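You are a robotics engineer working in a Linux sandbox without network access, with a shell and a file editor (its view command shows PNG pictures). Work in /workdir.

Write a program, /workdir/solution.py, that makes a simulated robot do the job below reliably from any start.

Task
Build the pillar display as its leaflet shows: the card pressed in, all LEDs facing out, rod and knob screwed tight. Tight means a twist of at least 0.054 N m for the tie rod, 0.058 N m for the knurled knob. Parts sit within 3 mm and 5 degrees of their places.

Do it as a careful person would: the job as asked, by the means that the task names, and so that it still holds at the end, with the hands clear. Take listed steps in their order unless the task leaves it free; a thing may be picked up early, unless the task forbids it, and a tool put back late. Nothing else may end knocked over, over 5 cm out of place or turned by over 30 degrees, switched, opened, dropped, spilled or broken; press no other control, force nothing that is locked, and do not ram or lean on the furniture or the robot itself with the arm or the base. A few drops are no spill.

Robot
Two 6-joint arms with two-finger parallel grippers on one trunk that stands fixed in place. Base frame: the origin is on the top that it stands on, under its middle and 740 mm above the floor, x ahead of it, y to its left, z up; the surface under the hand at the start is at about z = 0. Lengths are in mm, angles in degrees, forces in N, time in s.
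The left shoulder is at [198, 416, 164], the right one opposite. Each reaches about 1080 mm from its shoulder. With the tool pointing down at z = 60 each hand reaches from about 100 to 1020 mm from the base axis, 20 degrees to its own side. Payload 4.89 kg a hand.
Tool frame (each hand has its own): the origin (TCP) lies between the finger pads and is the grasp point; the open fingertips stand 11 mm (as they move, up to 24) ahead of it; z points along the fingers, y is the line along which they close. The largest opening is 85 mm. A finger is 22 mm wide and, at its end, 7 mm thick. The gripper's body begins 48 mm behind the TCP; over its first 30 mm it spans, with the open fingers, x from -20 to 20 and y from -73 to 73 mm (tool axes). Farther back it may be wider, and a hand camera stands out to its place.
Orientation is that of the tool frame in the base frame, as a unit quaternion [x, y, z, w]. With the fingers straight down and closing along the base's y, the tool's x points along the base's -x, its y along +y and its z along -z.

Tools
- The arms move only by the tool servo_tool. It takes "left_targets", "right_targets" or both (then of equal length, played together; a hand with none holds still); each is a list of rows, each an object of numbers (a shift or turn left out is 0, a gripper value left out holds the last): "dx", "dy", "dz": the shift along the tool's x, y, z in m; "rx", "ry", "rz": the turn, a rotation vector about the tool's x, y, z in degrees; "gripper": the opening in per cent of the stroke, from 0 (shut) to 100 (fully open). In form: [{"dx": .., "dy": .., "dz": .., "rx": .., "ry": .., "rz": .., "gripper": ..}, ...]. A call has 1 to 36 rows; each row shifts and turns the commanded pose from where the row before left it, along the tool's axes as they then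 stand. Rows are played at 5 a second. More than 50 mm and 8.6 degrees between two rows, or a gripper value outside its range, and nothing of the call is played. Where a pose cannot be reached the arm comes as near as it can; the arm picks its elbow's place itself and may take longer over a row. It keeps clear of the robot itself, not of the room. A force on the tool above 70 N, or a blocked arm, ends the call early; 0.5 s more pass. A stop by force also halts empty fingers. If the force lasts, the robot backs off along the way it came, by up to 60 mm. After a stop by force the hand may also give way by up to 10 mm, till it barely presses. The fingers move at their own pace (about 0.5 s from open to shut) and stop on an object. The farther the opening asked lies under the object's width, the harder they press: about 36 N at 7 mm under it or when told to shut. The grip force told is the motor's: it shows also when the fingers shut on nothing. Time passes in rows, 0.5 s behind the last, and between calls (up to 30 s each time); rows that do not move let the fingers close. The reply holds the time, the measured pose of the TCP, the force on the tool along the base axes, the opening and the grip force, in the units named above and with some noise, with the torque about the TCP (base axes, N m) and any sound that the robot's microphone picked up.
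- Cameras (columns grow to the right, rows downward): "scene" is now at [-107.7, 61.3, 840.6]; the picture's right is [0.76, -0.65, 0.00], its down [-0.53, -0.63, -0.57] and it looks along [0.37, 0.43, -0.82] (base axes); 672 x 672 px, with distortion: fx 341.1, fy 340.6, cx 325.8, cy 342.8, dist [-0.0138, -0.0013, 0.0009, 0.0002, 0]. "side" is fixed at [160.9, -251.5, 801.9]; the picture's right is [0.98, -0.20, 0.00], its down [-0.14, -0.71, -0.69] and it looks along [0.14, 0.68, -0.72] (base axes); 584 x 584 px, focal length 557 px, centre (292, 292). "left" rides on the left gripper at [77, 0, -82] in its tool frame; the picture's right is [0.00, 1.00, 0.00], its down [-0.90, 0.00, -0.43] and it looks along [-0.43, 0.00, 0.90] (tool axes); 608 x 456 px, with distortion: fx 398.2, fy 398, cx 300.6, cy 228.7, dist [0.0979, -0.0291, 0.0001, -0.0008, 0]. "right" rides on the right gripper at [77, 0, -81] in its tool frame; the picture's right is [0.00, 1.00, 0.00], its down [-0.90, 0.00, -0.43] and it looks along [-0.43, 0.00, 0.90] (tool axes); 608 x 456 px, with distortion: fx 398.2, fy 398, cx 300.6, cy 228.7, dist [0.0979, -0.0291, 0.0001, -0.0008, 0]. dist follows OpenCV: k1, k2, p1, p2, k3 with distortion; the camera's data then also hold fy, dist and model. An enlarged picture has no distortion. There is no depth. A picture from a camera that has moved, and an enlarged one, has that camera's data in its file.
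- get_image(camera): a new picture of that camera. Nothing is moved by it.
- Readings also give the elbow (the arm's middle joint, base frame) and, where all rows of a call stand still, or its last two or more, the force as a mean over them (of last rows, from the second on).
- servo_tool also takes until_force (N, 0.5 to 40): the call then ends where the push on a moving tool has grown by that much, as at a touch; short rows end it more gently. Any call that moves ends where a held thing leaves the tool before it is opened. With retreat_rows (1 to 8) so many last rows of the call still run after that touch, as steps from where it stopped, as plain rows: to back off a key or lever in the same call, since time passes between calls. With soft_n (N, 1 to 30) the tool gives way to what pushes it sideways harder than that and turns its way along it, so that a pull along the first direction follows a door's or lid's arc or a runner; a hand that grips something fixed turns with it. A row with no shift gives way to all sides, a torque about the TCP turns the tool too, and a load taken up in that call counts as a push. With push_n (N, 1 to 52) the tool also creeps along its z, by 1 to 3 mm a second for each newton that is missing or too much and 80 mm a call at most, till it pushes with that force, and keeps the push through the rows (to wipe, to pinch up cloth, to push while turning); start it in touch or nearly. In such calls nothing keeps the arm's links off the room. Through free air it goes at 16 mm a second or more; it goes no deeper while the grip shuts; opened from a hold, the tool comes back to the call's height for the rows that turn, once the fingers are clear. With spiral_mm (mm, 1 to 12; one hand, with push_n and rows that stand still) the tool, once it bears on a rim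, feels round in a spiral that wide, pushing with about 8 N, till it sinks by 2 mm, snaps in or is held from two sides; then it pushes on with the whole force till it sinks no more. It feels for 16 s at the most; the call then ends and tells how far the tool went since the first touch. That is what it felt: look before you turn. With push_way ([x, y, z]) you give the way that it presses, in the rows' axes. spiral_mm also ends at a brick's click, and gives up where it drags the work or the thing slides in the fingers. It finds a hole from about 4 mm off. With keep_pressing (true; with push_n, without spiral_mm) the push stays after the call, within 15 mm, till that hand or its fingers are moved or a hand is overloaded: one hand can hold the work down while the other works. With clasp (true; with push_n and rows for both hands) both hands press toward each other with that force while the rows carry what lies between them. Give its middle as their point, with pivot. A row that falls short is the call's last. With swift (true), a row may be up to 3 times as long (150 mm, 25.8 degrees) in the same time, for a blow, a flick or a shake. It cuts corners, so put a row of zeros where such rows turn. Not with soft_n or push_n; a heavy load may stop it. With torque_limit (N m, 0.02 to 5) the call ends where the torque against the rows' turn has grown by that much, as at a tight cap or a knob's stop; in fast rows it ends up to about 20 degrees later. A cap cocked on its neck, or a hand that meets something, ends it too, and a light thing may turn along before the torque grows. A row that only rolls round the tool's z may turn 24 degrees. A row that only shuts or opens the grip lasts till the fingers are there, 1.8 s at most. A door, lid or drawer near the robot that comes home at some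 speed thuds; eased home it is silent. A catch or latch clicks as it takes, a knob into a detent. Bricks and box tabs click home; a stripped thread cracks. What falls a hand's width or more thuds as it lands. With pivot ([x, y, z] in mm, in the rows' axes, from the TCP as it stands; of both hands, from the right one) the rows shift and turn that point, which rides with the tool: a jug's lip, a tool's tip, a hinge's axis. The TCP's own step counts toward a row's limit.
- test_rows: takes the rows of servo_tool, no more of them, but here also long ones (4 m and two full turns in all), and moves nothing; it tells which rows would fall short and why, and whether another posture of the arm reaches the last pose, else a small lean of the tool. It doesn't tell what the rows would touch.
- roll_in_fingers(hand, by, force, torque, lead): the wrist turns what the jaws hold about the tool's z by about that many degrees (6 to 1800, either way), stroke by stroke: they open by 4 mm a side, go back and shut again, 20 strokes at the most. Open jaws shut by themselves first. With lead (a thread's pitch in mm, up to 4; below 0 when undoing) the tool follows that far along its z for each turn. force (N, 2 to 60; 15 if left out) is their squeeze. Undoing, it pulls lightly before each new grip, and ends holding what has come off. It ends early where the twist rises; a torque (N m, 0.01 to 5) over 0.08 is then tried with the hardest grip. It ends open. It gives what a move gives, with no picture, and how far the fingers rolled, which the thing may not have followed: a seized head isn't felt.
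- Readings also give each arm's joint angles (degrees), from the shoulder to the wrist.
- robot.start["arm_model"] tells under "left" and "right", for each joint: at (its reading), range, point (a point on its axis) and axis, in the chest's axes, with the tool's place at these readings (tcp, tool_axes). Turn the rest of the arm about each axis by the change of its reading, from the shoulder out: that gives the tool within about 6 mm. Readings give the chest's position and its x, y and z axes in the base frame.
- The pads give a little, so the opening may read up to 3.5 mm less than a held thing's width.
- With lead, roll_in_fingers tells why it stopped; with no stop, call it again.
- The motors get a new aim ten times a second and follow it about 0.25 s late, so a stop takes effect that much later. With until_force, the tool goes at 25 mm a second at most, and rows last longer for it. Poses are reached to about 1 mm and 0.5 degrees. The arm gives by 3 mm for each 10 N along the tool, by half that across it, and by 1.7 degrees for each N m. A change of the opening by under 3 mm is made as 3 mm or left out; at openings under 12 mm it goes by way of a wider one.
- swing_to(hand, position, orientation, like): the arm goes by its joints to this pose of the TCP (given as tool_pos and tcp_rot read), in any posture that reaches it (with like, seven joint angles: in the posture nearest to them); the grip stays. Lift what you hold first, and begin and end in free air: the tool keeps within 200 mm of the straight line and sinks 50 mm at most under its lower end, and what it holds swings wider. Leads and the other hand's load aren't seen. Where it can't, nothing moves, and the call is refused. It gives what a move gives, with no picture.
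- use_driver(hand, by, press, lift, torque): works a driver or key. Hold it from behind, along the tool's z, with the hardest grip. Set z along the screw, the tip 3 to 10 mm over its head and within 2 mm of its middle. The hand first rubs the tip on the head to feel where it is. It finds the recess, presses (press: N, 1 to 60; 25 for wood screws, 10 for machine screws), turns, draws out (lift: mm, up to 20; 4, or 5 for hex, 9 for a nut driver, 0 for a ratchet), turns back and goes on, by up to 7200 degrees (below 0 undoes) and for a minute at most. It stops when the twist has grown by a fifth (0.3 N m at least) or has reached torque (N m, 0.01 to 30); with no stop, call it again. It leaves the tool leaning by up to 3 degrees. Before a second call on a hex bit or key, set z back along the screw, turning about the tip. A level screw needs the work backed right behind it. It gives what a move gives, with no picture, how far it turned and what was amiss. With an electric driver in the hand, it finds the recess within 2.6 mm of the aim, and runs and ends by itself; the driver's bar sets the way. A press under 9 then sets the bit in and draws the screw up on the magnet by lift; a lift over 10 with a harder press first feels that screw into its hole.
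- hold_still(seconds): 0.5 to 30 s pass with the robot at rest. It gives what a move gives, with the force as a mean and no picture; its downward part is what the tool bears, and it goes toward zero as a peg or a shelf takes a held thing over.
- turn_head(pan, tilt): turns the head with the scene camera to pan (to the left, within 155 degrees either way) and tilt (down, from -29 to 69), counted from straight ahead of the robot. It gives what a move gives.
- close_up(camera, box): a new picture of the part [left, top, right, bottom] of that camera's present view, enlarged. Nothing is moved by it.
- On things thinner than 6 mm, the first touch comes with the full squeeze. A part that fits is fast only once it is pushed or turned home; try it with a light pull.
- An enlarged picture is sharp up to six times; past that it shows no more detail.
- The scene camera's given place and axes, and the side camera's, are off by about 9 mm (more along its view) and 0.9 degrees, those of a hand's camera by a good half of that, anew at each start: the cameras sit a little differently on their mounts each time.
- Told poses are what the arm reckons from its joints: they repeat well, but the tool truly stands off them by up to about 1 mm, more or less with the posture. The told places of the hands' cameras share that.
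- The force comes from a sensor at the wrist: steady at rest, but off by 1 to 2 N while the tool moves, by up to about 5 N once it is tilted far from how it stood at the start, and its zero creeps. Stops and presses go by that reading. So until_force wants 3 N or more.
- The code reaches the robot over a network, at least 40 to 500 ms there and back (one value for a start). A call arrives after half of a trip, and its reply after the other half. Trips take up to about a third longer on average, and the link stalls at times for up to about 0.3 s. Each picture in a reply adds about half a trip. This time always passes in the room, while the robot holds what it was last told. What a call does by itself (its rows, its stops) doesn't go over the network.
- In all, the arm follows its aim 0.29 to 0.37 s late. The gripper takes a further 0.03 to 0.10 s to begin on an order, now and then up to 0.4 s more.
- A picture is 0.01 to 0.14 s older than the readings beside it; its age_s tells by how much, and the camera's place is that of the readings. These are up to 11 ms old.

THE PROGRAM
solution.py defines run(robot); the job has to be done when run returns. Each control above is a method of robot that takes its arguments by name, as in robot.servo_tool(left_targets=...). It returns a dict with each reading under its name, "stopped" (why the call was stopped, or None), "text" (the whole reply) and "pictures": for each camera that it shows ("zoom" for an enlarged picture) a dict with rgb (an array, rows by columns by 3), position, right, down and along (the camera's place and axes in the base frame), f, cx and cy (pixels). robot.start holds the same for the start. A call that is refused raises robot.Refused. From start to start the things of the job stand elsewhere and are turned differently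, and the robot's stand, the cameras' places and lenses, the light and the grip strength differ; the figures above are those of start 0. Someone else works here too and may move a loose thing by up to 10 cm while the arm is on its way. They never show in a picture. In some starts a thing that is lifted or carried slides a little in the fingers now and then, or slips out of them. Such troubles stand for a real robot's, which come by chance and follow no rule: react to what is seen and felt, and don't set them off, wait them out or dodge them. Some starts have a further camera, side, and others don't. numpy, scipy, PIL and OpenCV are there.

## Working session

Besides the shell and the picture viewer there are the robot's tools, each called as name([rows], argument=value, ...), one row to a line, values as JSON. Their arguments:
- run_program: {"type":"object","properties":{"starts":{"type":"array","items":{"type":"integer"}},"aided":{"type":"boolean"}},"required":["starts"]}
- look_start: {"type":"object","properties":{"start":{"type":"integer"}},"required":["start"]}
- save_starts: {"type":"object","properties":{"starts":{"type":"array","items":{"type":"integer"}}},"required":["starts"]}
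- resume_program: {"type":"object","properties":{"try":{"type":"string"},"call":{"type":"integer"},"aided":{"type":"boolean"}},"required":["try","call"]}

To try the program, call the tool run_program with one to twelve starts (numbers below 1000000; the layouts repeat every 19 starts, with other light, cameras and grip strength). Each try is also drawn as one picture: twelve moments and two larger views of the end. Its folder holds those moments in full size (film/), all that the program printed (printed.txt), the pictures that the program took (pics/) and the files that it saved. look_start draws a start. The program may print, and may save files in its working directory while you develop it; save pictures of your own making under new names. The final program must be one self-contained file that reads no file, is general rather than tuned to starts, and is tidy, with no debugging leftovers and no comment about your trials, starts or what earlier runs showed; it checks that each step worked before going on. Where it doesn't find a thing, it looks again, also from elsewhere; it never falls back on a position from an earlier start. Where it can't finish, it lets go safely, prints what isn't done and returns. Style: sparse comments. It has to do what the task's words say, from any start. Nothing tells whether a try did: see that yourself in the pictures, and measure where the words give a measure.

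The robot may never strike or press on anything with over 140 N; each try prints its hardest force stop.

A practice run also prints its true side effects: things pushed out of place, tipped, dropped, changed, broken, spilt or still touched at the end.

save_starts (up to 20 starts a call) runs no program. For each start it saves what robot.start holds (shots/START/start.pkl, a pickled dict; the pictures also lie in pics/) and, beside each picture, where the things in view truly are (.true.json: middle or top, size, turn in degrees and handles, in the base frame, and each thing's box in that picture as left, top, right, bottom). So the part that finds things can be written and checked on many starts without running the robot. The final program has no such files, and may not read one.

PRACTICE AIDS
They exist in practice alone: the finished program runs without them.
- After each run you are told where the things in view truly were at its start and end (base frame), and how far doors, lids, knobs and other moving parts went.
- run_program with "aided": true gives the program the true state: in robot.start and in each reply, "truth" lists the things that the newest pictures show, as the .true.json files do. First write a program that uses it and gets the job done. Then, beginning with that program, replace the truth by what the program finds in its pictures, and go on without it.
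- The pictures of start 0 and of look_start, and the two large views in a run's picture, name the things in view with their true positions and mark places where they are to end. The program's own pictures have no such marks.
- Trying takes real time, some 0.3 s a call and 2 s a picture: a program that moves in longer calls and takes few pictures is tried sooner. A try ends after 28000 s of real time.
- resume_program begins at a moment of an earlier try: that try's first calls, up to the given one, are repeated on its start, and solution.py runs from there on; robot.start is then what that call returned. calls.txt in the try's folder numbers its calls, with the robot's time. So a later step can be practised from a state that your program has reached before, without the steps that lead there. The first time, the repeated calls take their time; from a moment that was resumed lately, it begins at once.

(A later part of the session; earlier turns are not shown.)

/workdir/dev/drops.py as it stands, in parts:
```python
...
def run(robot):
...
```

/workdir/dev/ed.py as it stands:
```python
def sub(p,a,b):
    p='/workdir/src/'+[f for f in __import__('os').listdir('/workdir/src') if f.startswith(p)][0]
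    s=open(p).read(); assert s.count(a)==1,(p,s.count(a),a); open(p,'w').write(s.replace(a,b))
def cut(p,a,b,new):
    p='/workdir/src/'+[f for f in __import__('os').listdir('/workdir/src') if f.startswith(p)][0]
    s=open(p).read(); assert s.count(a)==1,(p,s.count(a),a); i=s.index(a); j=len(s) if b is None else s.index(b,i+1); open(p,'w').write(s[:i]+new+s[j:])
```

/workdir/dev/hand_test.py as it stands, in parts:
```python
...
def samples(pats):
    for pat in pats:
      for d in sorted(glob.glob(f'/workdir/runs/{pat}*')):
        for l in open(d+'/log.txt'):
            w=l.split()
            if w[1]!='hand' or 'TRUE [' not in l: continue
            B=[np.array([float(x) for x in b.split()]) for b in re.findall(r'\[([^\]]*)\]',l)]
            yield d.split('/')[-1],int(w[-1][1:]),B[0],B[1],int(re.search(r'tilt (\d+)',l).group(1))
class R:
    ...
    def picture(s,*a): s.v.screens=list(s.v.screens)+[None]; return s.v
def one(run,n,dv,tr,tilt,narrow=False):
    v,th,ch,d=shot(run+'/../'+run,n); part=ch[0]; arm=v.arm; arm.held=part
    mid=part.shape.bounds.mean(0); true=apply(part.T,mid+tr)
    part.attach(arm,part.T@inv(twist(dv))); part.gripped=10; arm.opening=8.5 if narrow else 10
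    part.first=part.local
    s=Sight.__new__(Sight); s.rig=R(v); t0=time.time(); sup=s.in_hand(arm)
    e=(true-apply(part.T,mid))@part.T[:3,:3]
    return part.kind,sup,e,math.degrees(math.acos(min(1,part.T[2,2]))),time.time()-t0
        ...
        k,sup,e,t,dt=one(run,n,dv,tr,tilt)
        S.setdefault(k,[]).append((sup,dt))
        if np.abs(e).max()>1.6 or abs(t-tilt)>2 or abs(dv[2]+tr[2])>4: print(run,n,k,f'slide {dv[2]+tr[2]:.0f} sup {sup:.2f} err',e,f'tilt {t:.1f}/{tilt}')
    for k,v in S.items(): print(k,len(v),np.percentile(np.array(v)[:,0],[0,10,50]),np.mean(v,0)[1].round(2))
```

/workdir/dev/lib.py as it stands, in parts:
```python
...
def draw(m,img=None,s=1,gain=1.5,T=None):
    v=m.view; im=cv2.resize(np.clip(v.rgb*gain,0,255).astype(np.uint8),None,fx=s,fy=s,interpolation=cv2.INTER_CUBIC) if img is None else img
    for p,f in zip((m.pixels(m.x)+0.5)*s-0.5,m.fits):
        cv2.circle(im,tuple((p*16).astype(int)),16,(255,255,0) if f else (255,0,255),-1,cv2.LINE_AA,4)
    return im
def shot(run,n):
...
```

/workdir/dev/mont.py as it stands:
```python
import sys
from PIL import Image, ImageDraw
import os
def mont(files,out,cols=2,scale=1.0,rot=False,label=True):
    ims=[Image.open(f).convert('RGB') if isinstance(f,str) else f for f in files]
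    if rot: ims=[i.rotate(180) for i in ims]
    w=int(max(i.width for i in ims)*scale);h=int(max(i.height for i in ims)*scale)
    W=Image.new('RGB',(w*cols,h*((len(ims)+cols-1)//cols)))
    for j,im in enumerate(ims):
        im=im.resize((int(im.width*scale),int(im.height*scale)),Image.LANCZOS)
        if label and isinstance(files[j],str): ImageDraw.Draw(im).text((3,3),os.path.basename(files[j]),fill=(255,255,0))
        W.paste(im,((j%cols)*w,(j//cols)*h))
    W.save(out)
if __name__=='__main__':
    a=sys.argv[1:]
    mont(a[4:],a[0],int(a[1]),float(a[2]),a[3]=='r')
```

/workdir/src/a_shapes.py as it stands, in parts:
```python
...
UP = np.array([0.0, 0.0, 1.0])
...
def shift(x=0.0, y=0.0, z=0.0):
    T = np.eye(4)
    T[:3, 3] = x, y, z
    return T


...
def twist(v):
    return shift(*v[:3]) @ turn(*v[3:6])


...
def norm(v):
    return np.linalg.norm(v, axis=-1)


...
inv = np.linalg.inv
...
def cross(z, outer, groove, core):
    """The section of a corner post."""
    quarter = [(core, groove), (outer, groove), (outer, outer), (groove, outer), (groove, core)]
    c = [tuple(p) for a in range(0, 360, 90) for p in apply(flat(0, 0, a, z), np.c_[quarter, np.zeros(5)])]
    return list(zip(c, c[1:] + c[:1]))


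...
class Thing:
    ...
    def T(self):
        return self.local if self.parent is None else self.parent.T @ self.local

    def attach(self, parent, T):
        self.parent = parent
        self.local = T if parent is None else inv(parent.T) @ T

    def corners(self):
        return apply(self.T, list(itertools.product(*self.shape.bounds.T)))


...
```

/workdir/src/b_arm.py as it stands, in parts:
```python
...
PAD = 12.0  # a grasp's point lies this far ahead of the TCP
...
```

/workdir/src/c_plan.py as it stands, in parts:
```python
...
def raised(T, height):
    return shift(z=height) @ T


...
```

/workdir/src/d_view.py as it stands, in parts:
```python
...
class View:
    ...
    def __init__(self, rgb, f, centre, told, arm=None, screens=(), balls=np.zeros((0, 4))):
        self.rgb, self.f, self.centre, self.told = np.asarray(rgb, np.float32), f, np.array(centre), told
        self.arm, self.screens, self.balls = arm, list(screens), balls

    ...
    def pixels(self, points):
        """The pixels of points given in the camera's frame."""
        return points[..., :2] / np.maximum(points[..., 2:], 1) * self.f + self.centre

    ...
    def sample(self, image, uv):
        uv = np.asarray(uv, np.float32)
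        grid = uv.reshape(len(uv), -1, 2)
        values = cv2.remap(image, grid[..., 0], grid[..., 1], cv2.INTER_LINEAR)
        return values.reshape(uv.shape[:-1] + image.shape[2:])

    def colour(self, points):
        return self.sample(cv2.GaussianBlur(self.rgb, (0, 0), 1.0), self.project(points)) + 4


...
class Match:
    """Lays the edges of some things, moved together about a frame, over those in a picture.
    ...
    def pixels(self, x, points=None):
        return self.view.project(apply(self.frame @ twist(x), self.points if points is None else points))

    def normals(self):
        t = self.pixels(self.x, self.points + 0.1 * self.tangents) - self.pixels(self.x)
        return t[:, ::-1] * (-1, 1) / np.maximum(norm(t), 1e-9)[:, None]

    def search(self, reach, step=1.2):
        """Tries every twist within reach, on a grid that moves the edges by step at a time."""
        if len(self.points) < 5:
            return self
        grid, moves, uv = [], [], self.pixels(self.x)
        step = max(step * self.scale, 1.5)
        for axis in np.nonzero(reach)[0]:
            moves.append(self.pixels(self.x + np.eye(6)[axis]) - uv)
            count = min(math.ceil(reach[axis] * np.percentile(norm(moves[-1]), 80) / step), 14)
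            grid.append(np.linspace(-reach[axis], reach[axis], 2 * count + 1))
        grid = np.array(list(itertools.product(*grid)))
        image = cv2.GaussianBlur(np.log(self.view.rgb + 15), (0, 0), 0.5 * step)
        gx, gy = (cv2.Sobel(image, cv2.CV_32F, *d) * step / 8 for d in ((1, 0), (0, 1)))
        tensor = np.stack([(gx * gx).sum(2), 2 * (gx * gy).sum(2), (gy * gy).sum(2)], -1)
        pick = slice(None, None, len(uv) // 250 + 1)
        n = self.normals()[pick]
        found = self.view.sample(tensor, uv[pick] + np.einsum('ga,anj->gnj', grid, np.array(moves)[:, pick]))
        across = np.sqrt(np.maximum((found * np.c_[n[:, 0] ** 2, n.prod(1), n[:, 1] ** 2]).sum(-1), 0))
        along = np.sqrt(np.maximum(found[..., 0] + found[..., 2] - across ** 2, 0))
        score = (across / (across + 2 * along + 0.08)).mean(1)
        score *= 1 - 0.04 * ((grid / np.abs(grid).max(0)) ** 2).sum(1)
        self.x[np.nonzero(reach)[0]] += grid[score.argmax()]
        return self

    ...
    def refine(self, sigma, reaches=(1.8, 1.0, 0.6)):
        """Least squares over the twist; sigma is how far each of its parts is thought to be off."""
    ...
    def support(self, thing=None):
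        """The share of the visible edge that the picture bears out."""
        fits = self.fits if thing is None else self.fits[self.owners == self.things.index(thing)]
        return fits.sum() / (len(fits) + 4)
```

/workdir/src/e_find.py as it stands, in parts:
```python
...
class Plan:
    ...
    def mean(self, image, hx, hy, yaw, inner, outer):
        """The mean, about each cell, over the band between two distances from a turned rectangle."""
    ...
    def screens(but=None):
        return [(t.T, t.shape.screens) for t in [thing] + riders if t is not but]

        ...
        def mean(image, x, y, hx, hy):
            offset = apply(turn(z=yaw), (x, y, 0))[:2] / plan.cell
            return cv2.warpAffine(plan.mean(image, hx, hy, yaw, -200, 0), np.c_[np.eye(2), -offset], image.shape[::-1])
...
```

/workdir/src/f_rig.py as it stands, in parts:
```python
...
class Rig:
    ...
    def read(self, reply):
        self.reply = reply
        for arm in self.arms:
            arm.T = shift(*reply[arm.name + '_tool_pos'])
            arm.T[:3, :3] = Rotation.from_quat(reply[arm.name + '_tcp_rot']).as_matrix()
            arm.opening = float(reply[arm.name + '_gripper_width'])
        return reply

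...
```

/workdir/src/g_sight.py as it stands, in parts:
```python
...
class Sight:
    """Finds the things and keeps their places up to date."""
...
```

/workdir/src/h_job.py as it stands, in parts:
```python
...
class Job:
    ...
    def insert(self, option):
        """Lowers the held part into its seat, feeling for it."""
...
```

```bash
cd /workdir && for s in 45 47 51 52; do echo == $s; grep -E " drop [a-z]+ 0|trouble" runs/034_start$s/log.txt | sed 's/array//g; s/  */ /g' | cut -c1-150; done
```

```text
== 45
129 drop card 0 h 140 [(([-0., 5., 41.]), 24)] #11
176 drop rod 0 h 190 back #18
185 trouble the rod is not where it was seen
193 trouble the rod is not where it was seen
218 drop post 0 h 99 back #26
236 trouble the right arm fell short
267 drop post 0 h 190 [(([45., 58., 71.]), 0)] #33
308 drop post 0 h 191 back #40
336 drop post 0 h 101 back #44
365 drop post 0 h 190 [(([ 32., 113., 71.]), 0), (([46., 31., 99.]), 0)] #48
408 drop module 0 h 140 back #56
435 drop module 0 h 190 [(([ 1., -19., 57.]), 68)] #61
479 drop module 0 h 140 [(([-53., -26., 57.]), 68), (([ 3., -62., 30.]), 114)] #69
523 drop post 0 h 59 back #76
547 drop post 0 h 60 back #80
575 drop post 0 h 190 [(([-17., 43., 71.]), 0), (([ -3., -39., 99.]), 0), (([ 3., 14., 99.]), 0)] #84
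614 drop module 0 h 60 back #92
623 trouble the module is not where it was seen
650 drop module 0 h 190 [(([-107., -35., 57.]), 68), (([-51., -71., 30.]), 113), (([-50., 55., 30.]), 107)] #100
691 drop cap 0 h 72 back #107
716 drop cap 0 h 162 back #111
742 drop cap 0 h 162 [(([-25., -71., 20.]), 7)] #115
== 47
163 trouble the fingers missed the card
185 trouble the fingers missed the card
220 drop card 0 h 191 [(([ 75., -61., 4.]), 90)] #21
261 drop rod 0 h 100 [(([ 12., -20., 87.]), 19)] #28
302 drop post 0 h 59 back #35
328 drop post 0 h 190 back #39
355 drop post 0 h 188 [(([-47., 27., 71.]), 0)] #43
395 drop post 0 h 61 back #50
421 drop post 0 h 60 back #54
447 drop post 0 h 190 [(([ 47., -13., 99.]), 0), (([-61., -25., 71.]), 0)] #58
494 drop module 0 h 190 [(([-59., -38., 18.]), 92)] #66
544 drop module 0 h 60 back #74
554 trouble the module is not where it was seen
564 trouble the module is not where it was seen
594 drop post 0 h 190 back #84
620 drop post 0 h 100 back #88
646 drop post 0 h 190 [(([ 1., 57., 99.]), 0), (([-107., 45., 71.]), 0), (([ 8., -31., 99.]), 0)] #92
694 drop module 0 h 59 back #100
724 drop module 0 h 140 back #105
755 drop module 0 h 191 [(([-117., -37., 19.]), 78), (([-116., 21., 29.]), 101)] #110
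796 trouble the fingers missed the cap
811 trouble the fingers missed the cap
829 trouble the fingers missed the cap
== 51
182 drop card 0 h 140 [(([ 1., -7., 41.]), 24)] #18
224 drop rod 0 h 140 [(([ 20., -10., 87.]), 17)] #25
265 drop post 0 h 140 back #32
290 drop post 0 h 139 back #36
315 drop post 0 h 190 [(([-13., 108., 8.]), 90)] #40
358 drop post 0 h 59 back #47
383 drop post 0 h 189 back #51
409 drop post 0 h 190 [(([-14., 163., 8.]), 90), (([ 58., -23., 67.]), 64)] #55
455 drop module 0 h 139 back #63
483 drop module 0 h 61 back #68
513 drop module 0 h 190 [(([ 24., -18., 88.]), 0)] #73
545 trouble the left arm fell short
551 trouble the left arm fell short
578 drop module 0 h 190 [(([-103., -10., 26.]), 110), (([50., 93., 23.]), 105)] #84
622 drop post 0 h 100 back #91
646 drop post 0 h 61 back #95
672 drop post 0 h 190 [(([-77., 106., 8.]), 90), (([ -6., -79., 67.]), 64), (([-14., 31., 71.]), 0)] #99
720 drop module 0 h 60 back #107
750 drop module 0 h 59 back #112
781 drop module 0 h 189 [(([-157., -11., 26.]), 110), (([-4., 96., 22.]), 105), (([-36., -2., 88.]), 0)] #117
836 drop cap 0 h 112 back #124
866 drop cap 0 h 162 back #128
896 drop cap 0 h 162 [(([-26., -50., 13.]), 0)] #132
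== 52
217 drop card 0 h 139 back #19
246 drop card 0 h 139 back #23
276 drop card 0 h 190 [(([-14., -11., 32.]), 90)] #27
318 drop rod 0 h 139 back #34
328 trouble the rod stands otherwise than it was thought to
360 drop rod 0 h 190 [(([-88., 52., 39.]), 62)] #40
403 drop post 0 h 190 back #47
433 drop post 0 h 100 back #51
462 drop post 0 h 189 [(([ 56., -36., 99.]), 0)] #55
507 drop post 0 h 98 back #62
516 trouble the post stands otherwise than it was thought to
545 drop post 0 h 190 [(([44., 17., 99.]), 0), (([22., 25., 99.]), 0)] #68
594 drop module 0 h 60 back #76
620 drop module 0 h 59 back #81
648 drop module 0 h 190 [(([-117., 30., 7.]), 90)] #86
694 drop module 0 h 59 back #94
722 drop module 0 h 141 back #99
752 drop module 0 h 189 [(([-166., 7., 7.]), 90), (([ 65., -134., 14.]), 90)] #104
799 drop post 0 h 99 back #111
824 drop post 0 h 60 back #115
850 drop post 0 h 189 [(([ -5., -50., 99.]), 0), (([-27., -42., 99.]), 0), (([-35., 49., 71.]), 0)] #119
890 drop module 0 h 60 [(([-214., -16., 7.]), 90), (([ 19., -156., 14.]), 90), (([ 36., -143., 22.]), 104)] #127
944 drop cap 0 h 162 [(([24., 14., 27.]), 14)] #134
```

```bash
cd /workdir && python3 - <<'E'
import sys,glob; sys.path.insert(0,'dev')
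from mont import mont
L=[(45,11),(45,33),(45,61),(45,69),(47,21),(47,28),(47,66),(47,58),(51,40),(51,55),(51,73),(52,27)]
mont([glob.glob(f'runs/034_start{s}/dbg/{n:03d}_*.jpg')[0] for s,n in L],'/tmp/a.png',4,0.8)
E
```

```text
(no output)
```

View /tmp/a.png

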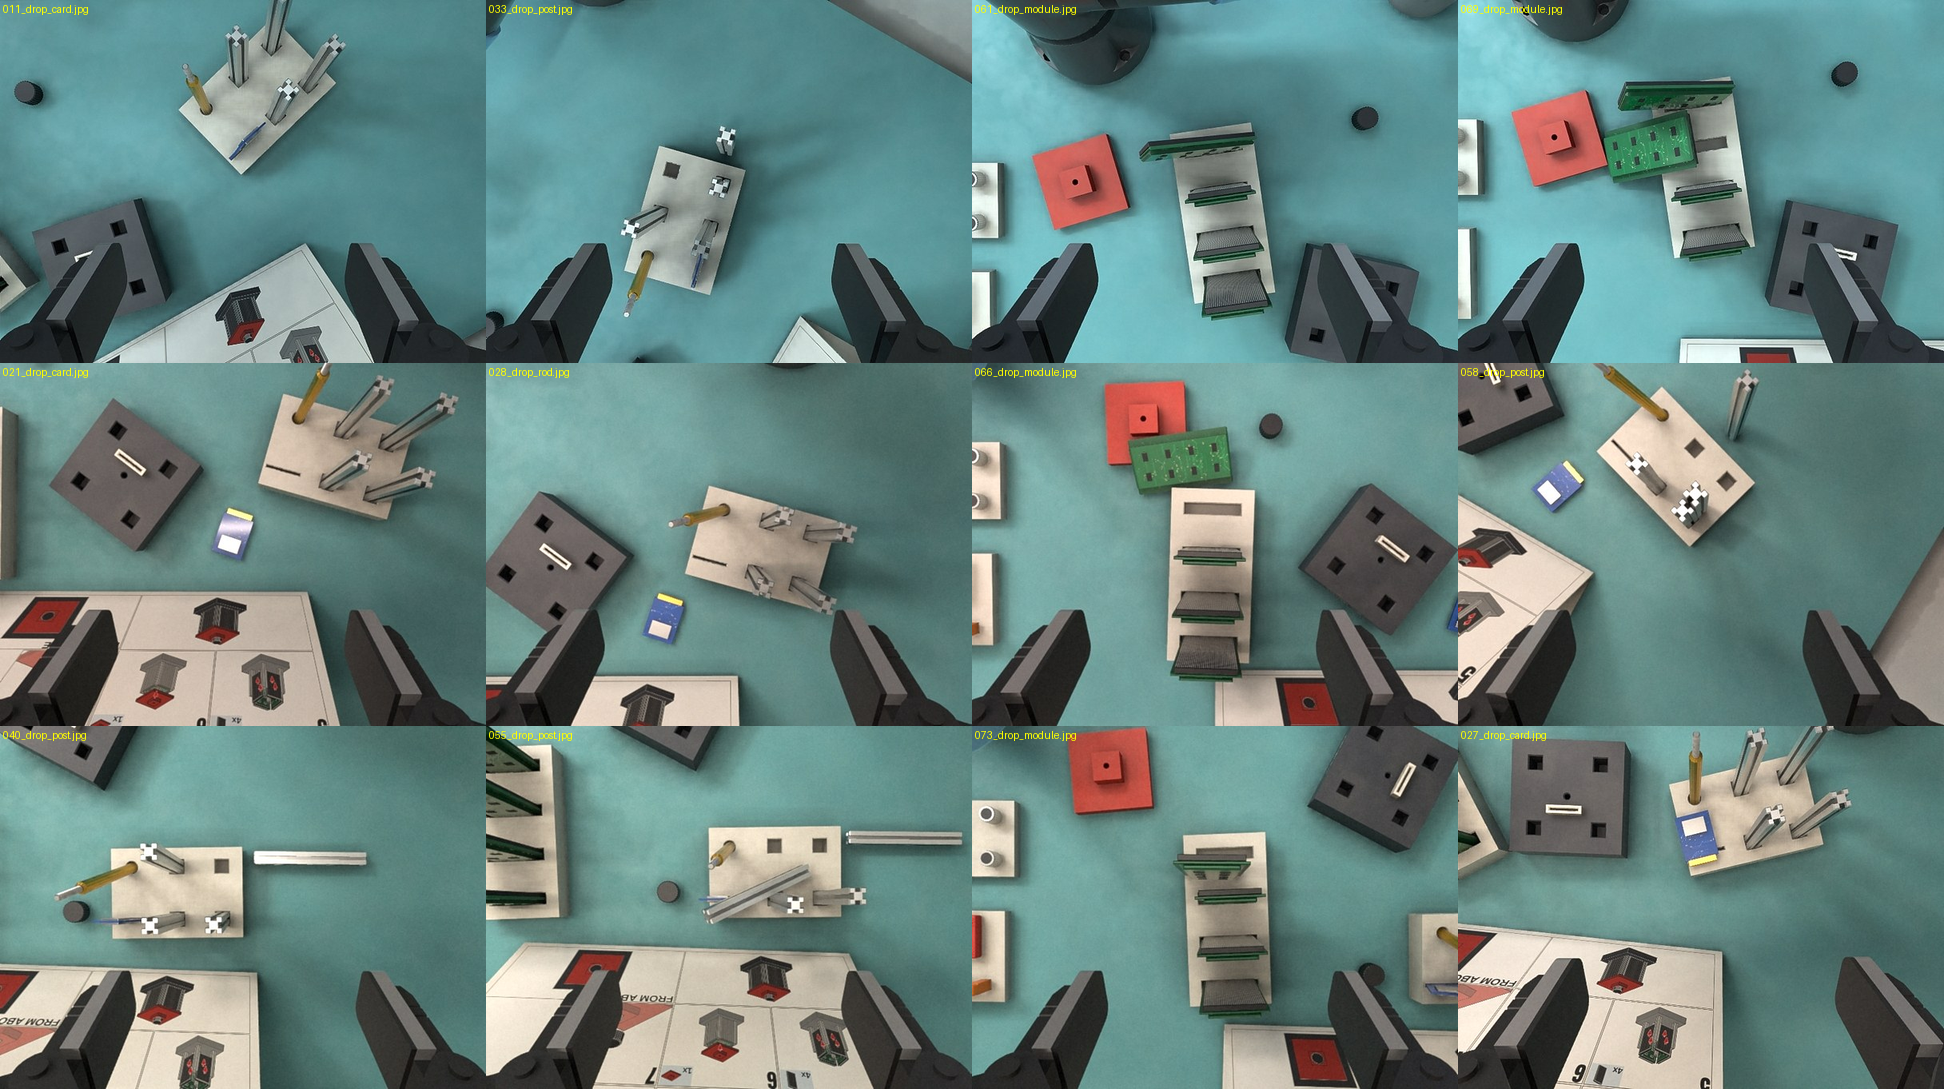

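```bash
cd /workdir && python3 -c "
import cv2; print(cv2.__version__); cv2.createLineSegmentDetector()"; python3 - <<'E'
import sys,glob; sys.path.insert(0,'/workdir/dev')
from mont import mont
fs=sorted(glob.glob('/workdir/runs/03[24]*/dbg/*pin_card.jpg'))+sorted(glob.glob('/workdir/runs/03[24]*/dbg/*seated_card.jpg'))
print(len(fs)); mont(fs[::2][:12],'/tmp/a.png',4,0.62)
E
```

```text
4.12.0
21
```

View /tmp/a.png

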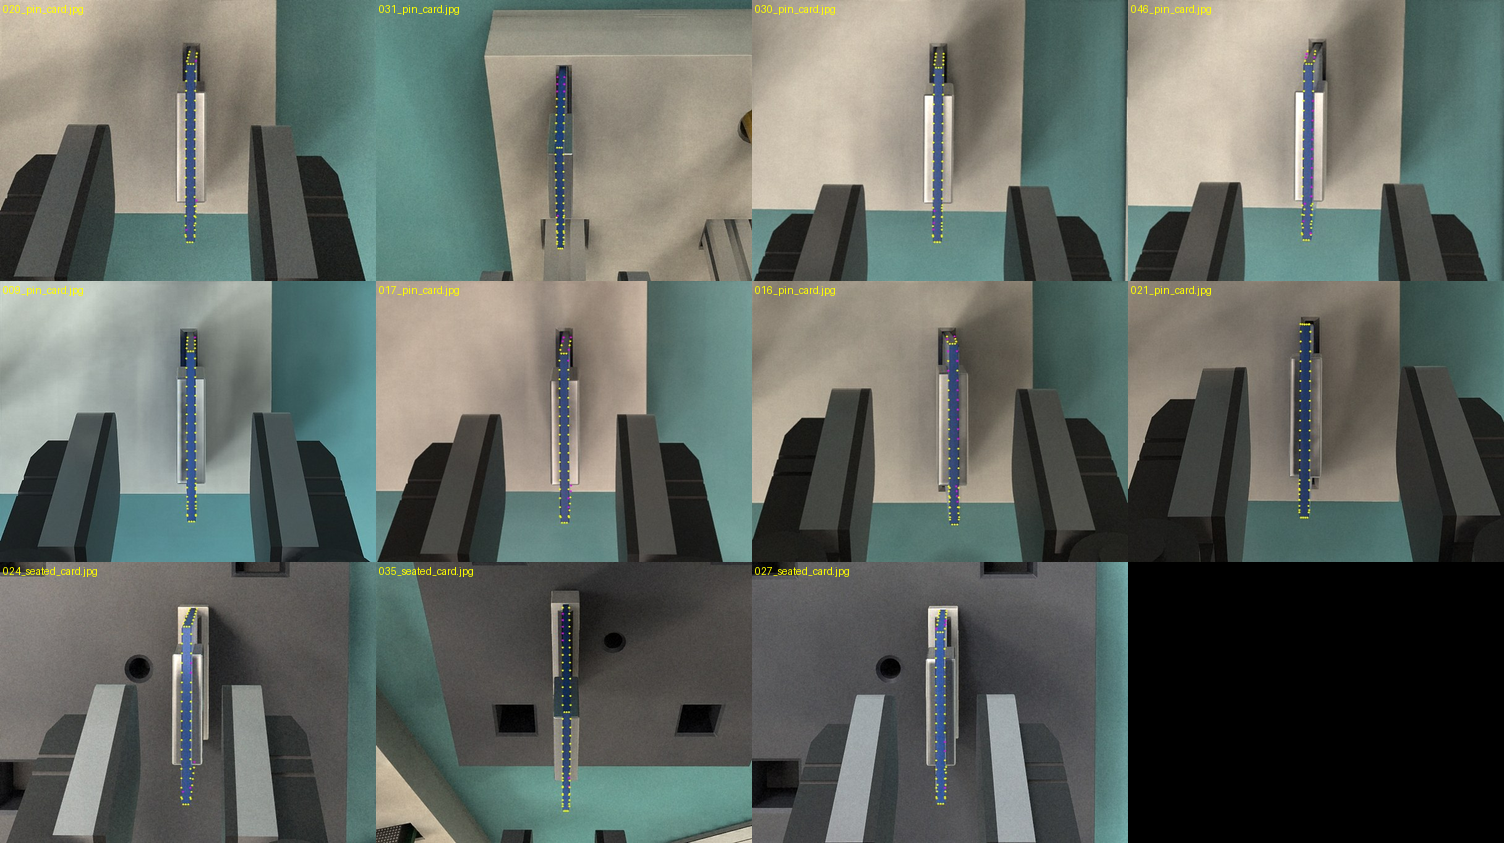

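```bash
cd /workdir && python3 - <<'E'
s=open('dev/hand_test.py').read()
s=s.replace("part.attach(arm,part.T@inv(twist(dv))); part.gripped=10; arm.opening=8.5 if narrow else 10","""part.attach(arm,part.T@inv(twist(dv))); part.gripped=10; arm.opening=8.5 if (run[-2:],n) in (('41',109),('41',111)) else 10
    x=d.get('extra')
    if x: part.gripped=x['gripped']; arm.opening=x['opening']""")
s=s.replace("if np.abs(e).max()>1.6 or abs(t-tilt)>2 or abs(dv[2]+tr[2])>4:","if np.abs(e).max()>2 or abs(t-tilt)>2.5:")
s=s.replace("S.setdefault(k,[]).append((sup,dt))","S.setdefault(k,[]).append((sup,dt,np.abs(e).max()>2 or abs(t-tilt)>2.5))").replace("np.mean(v,0)[1].round(2))","np.mean(v,0)[1].round(2),'bad',np.sum(v,0)[2])")
open('dev/hand_test.py','w').write(s)
E
python3 dev/hand_test.py 034
```

```text
034_start45 17 rod slide -32 sup 0.80 err [ -4.2    4.79 -32.28] tilt 4.8/3
034_start45 32 post slide -15 sup 0.66 err [-2.08 -0.3  -0.81] tilt 0.7/0
034_start45 39 post slide -10 sup 0.62 err [ 3.27 -0.21  2.48] tilt 1.1/0
034_start45 43 post slide -20 sup 0.33 err [ -6.99  -0.   -19.86] tilt 6.2/0
034_start45 55 module slide -16 sup 0.47 err [ -5.    -0.4  -16.28] tilt 5.1/0
034_start45 68 module slide -25 sup 0.36 err [ -6.93   0.44 -24.74] tilt 6.0/0
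034_start45 79 post slide -15 sup 0.68 err [ 0.4  -3.49  3.99] tilt 0.7/0
034_start45 91 module slide -21 sup 0.41 err [ -2.59   0.2  -20.  ] tilt 2.3/0
034_start45 99 module slide -17 sup 0.27 err [  0.85   0.94 -17.25] tilt 5.4/9
034_start47 27 rod slide -35 sup 0.39 err [  1.45  -1.56 -35.82] tilt 4.5/4
034_start47 34 post slide -24 sup 0.74 err [ 0.3  -0.39  2.29] tilt 0.5/0
034_start47 38 post slide -15 sup 0.79 err [ 0.19 -0.69  2.78] tilt 0.5/0
034_start47 42 post slide -9 sup 0.55 err [ 0.3  8.3 -8.6] tilt 7.1/0
034_start47 49 post slide -27 sup 0.37 err [ -5.69   0.   -10.47] tilt 5.3/0
034_start47 53 post slide -27 sup 0.61 err [-3.39  0.42 -2.2 ] tilt 1.3/0
034_start47 65 module slide -24 sup 0.39 err [ -0.49  -0.   -24.51] tilt 1.8/0
034_start47 99 module slide -12 sup 0.35 err [-5.87 -0.    2.52] tilt 4.0/11
034_start47 104 module slide -18 sup 0.36 err [  6.2   -0.1  -18.39] tilt 2.0/0
034_start47 109 module slide -13 sup 0.27 err [ 5.5  0.6 -2.3] tilt 6.4/1
034_start51 17 card slide -12 sup 0.46 err [ 1.4  -1.5   0.89] tilt 3.7/1
034_start51 24 rod slide -38 sup 0.43 err [  7.2    5.   -39.89] tilt 4.2/3
034_start51 39 post slide -25 sup 0.64 err [ 2.13  5.03 -3.01] tilt 2.0/0
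034_start51 50 post slide -17 sup 0.62 err [ 2.02  3.45 -1.5 ] tilt 1.5/1
034_start51 54 post slide -20 sup 0.75 err [ 2.3  0.  -1.4] tilt 0.4/0
034_start51 67 module slide -20 sup 0.39 err [ -1.2   -0.9  -19.38] tilt 3.5/0
034_start51 83 module slide -24 sup 0.42 err [  2.86  -0.3  -24.82] tilt 1.2/1
034_start51 94 post slide -28 sup 0.68 err [1.4  3.11 0.48] tilt 2.9/0
034_start51 106 module slide -11 sup 0.33 err [  5.   -1.1 -10.6] tilt 3.5/0
034_start51 111 module slide -22 sup 0.33 err [ -6.49  -1.6  -21.3 ] tilt 6.3/1
034_start51 116 module slide -16 sup 0.41 err [ -1.9  -1.3 -15.4] tilt 2.0/1
034_start52 33 rod slide -15 sup 0.83 err [  0.9    1.5  -15.17] tilt 1.0/4
034_start52 39 rod slide -40 sup 0.46 err [ 10.32   1.33 -26.24] tilt 4.1/9
034_start52 46 post slide -23 sup 0.50 err [6.17 0.4  4.59] tilt 6.6/0
034_start52 61 post slide -12 sup 0.84 err [ -4.91  -0.3  -11.77] tilt 4.7/0
034_start52 67 post slide -28 sup 0.50 err [ 0.31 -0.4  -8.33] tilt 1.3/1
034_start52 75 module slide -8 sup 0.33 err [ 7.3  0.9 -8.4] tilt 6.4/0
034_start52 80 module slide -15 sup 0.35 err [-2.18 -0.   -0.74] tilt 3.0/1
034_start52 85 module slide -22 sup 0.33 err [ 6.55  0.1  -6.52] tilt 6.7/0
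034_start52 93 module slide -19 sup 0.30 err [  2.51   0.9  -10.3 ] tilt 1.9/0
034_start52 98 module slide -12 sup 0.42 err [  4.2   0.2 -12.1] tilt 4.1/0
034_start52 103 module slide -10 sup 0.45 err [ -4.8   1.  -10.1] tilt 5.3/0
034_start52 114 post slide -15 sup 0.88 err [0.2  2.6  0.01] tilt 2.0/0
034_start52 126 module slide -24 sup 0.37 err [-2.59  0.3  -1.1 ] tilt 3.0/0
034_start52 133 cap slide -4 sup 0.58 err [ 1.8  -0.4  13.71] tilt 0.3/9
card 6 [0.42 0.44 0.51] 0.51 bad 1.0
rod 5 [0.39 0.4  0.46] 0.6 bad 5.0
post 35 [0.33 0.52 0.75] 0.56 bad 17.0
module 24 [0.27 0.3  0.36] 0.57 bad 20.0
cap 7 [0.58 0.69 0.83] 0.27 bad 1.0
```

```bash
cd /workdir && cat > /tmp/t.py <<'E'
import sys; sys.path.insert(0,'/workdir/dev')
from lib import *
ims=[]
for s,n in ((45,17),(45,43),(45,55),(45,68),(47,49),(47,104),(51,17),(52,98)):
    v,th,ch,d=shot(f'034_start{s}',n); p=ch[0]; p.attach(None,d['extra']['true']); v.screens=v.screens[:1]
    m=Match(v,[p],p.T); m.refine((0,)*6); im=draw(m,gain=1.6)[:,130:480]; ims.append(im); print(p.kind,m.support(),v.f)
cv2.imwrite('/tmp/a.png',np.vstack([np.hstack(ims[:4]),np.hstack(ims[4:])])[...,::-1])
E
python3 /tmp/t.py
```

```text
rod 0.7213114754098361 559.5
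post 0.90625 677.9
module 0.3987730061349693 481.2
module 0.5095541401273885 481.2
post 0.2336448598130841 650.2
module 0.21965317919075145 468.3
card 0.35802469135802467 831.0
module 0.22727272727272727 450.4
```

View /tmp/a.png

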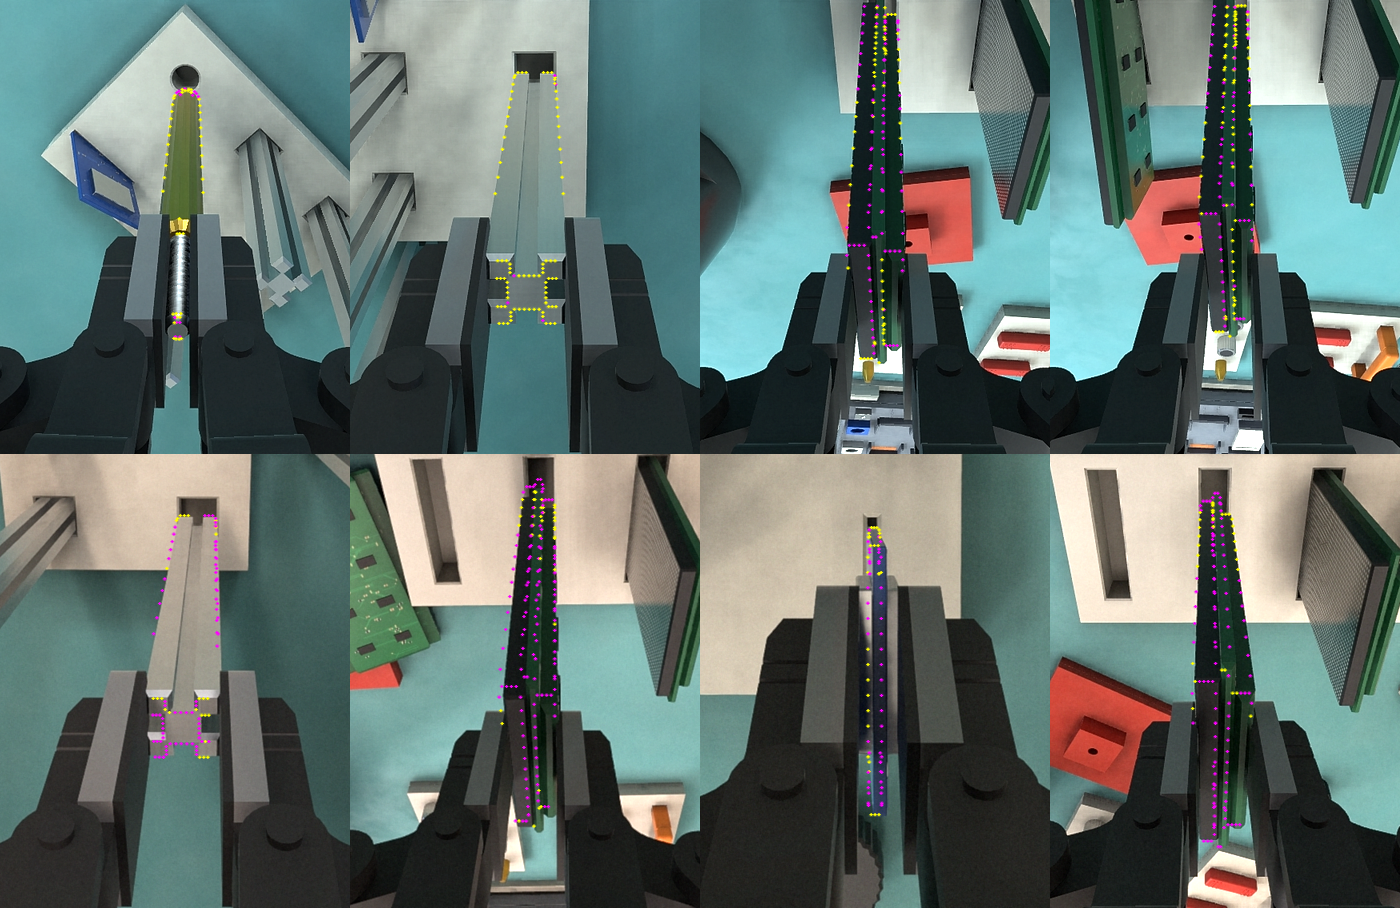

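```bash
cd /workdir && cat > /tmp/e.py <<'E'
import sys; sys.path.insert(0,'/workdir/dev')
from ed import *
sub('d','''    def colour(self, points):
''','''    def strength(self, uv, normals, blur):
        """How clearly an edge with these normals shows at the pixels, from 0 to 1."""
        blur = round(4 * blur) / 4
        if blur not in self.tensors:
            image = cv2.GaussianBlur(np.log(self.rgb + 15), (0, 0), blur)
            gx, gy = (cv2.Sobel(image, cv2.CV_32F, *d) * blur / 4 for d in ((1, 0), (0, 1)))
            self.tensors[blur] = np.stack([(gx * gx).sum(2), 2 * (gx * gy).sum(2), (gy * gy).sum(2)], -1)
        xx, xy, yy = np.moveaxis(self.sample(self.tensors[blur], uv), -1, 0)
        nx, ny = np.moveaxis(normals, -1, 0)
        across = np.sqrt(np.maximum(xx * nx * nx + xy * nx * ny + yy * ny * ny, 0))
        return across / (across + 2 * np.sqrt(np.maximum(xx + yy - across ** 2, 0)) + 0.08)

    def colour(self, points):
''')
sub('d',"self.arm, self.screens, self.balls = arm, list(screens), balls","self.arm, self.screens, self.balls, self.tensors = arm, list(screens), balls, {}")
cut('d',"        image = cv2.GaussianBlur(np.log(self.view.rgb + 15)","        score *= 1 - 0.04","""        pick = slice(None, None, len(uv) // 250 + 1)
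        tried = uv[pick] + np.einsum('ga,anj->gnj', grid, np.array(moves)[:, pick])
        score = self.view.strength(tried, self.normals()[pick], step / 2).mean(1)
""")
E
python3 /tmp/e.py; cat > /tmp/t.py <<'E'
import sys; sys.path.insert(0,'/workdir/dev')
from hand_test import *
import hand_test
P=dict(blur=2.0,w=0.0,ps=0.002,pw=0.006,p0=0.03,lat=1)
def in_hand(self,arm):
    part, across, before = arm.held, arm.T[:3, 1], arm.held.T
    view = self.rig.picture(arm, part.corners(), 30)
    view.screens.pop()
    frame = arm.T @ shift(z=PAD)
    frame[:3, 0], frame[:3, 2] = np.cross(across, UP), UP
    frame[:3, 0]/=norm(frame[:3, 0]); frame[:3,1]=np.cross(UP,frame[:3,0])
    narrowed=arm.opening<part.gripped-0.8
    limit={'card':26,'rod':60 if narrowed else 28,'post':36,'module':32,'cap':12,'knob':12}[part.kind]
    found=[]
    for anchor in np.arange(1,limit,6.):
        if narrowed and anchor<limit/2-3: continue
        part.attach(arm,raised(before,-anchor))
        m=Match(view,[part],frame)
        if len(m.points)<5: continue
        if P['lat']: m.refine((0,1,0,0.7,0,1),(1.2,0.6))
        ac=np.abs(m.tangents[:,1])>0.7
        grid=np.array([(0,0,dz,0,w,0) for dz in np.arange(-3,3,0.5) for w in np.arange(-10,10.1,0.4)])+m.x
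        uv=np.array([m.pixels(x) for x in grid]); s=view.strength(uv,m.normals(),P['blur'])
        sc=s[:,ac].sum(1)/(ac.sum()+3)+P['w']*s[:,~ac].mean(1)
        sl=anchor-grid[:,2]
        sc=sc-P['ps']*np.abs(sl)*(not narrowed)-P['pw']*np.abs(grid[:,4])+P['p0']*((np.abs(sl)<1.1)&(np.abs(grid[:,4])<0.7))
        k=sc.argmax(); x=grid[k]*(1,0,1,0,1,0)
        found.append((sc[k],frame@twist(x)@inv(frame)@part.T))
    sup,T=max(found,key=lambda f:f[0]); part.attach(arm,T)
    return sup
Sight.in_hand=in_hand
D=list(samples(['034','032','030_start12','030_start15']))
def ev(show=False):
    S={}
    for run,n,dv,tr,tilt in D:
        if abs(dv[2]+tr[2])<1.5 and n%2: continue
        k,sup,e,t,dt=one(run,n,dv,tr,tilt); bad=np.abs(e).max()>2.6 or abs(t-tilt)>2.6
        S.setdefault(k+('S' if run<'034' else 'X'),[]).append(bad)
        if bad and show: print(run,n,k,f'slide {dv[2]+tr[2]:.0f} sup {sup:.2f} err',e,f'tilt {t:.1f}/{tilt}')
    print(P,{k:f'{sum(v)}/{len(v)}' for k,v in S.items()},flush=True)
if __name__=='__main__':
  for a in sys.argv[1:]:
    Q=dict(P); P.update(eval(f'dict({a})')); ev('show' in P); P.clear(); P.update(Q)
E
cp /tmp/t.py dev/hand2.py; (python3 dev/hand2.py "w=0" "w=0.7" > /tmp/o1 & python3 dev/hand2.py "w=0.7,blur=1.25" "w=0.7,blur=3" > /tmp/o2; wait; cat /tmp/o1 /tmp/o2)
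```

```text
{'blur': 2.0, 'w': 0, 'ps': 0.002, 'pw': 0.006, 'p0': 0.03, 'lat': 1} {'cardX': '1/6', 'rodX': '4/5', 'postX': '11/35', 'moduleX': '9/24', 'capX': '0/7', 'moduleS': '3/27', 'cardS': '1/22', 'rodS': '0/9', 'postS': '0/28', 'capS': '0/6', 'knobS': '1/5'}
{'blur': 2.0, 'w': 0.7, 'ps': 0.002, 'pw': 0.006, 'p0': 0.03, 'lat': 1} {'cardX': '1/6', 'rodX': '4/5', 'postX': '14/35', 'moduleX': '5/24', 'capX': '0/7', 'moduleS': '3/27', 'cardS': '1/22', 'rodS': '0/9', 'postS': '0/28', 'capS': '0/6', 'knobS': '1/5'}
{'blur': 1.25, 'w': 0.7, 'ps': 0.002, 'pw': 0.006, 'p0': 0.03, 'lat': 1} {'cardX': '1/6', 'rodX': '4/5', 'postX': '10/35', 'moduleX': '6/24', 'capX': '0/7', 'moduleS': '3/27', 'cardS': '2/22', 'rodS': '0/9', 'postS': '0/28', 'capS': '0/6', 'knobS': '1/5'}
{'blur': 3, 'w': 0.7, 'ps': 0.002, 'pw': 0.006, 'p0': 0.03, 'lat': 1} {'cardX': '1/6', 'rodX': '4/5', 'postX': '18/35', 'moduleX': '8/24', 'capX': '0/7', 'moduleS': '3/27', 'cardS': '1/22', 'rodS': '0/9', 'postS': '1/28', 'capS': '0/6', 'knobS': '1/5'}
```

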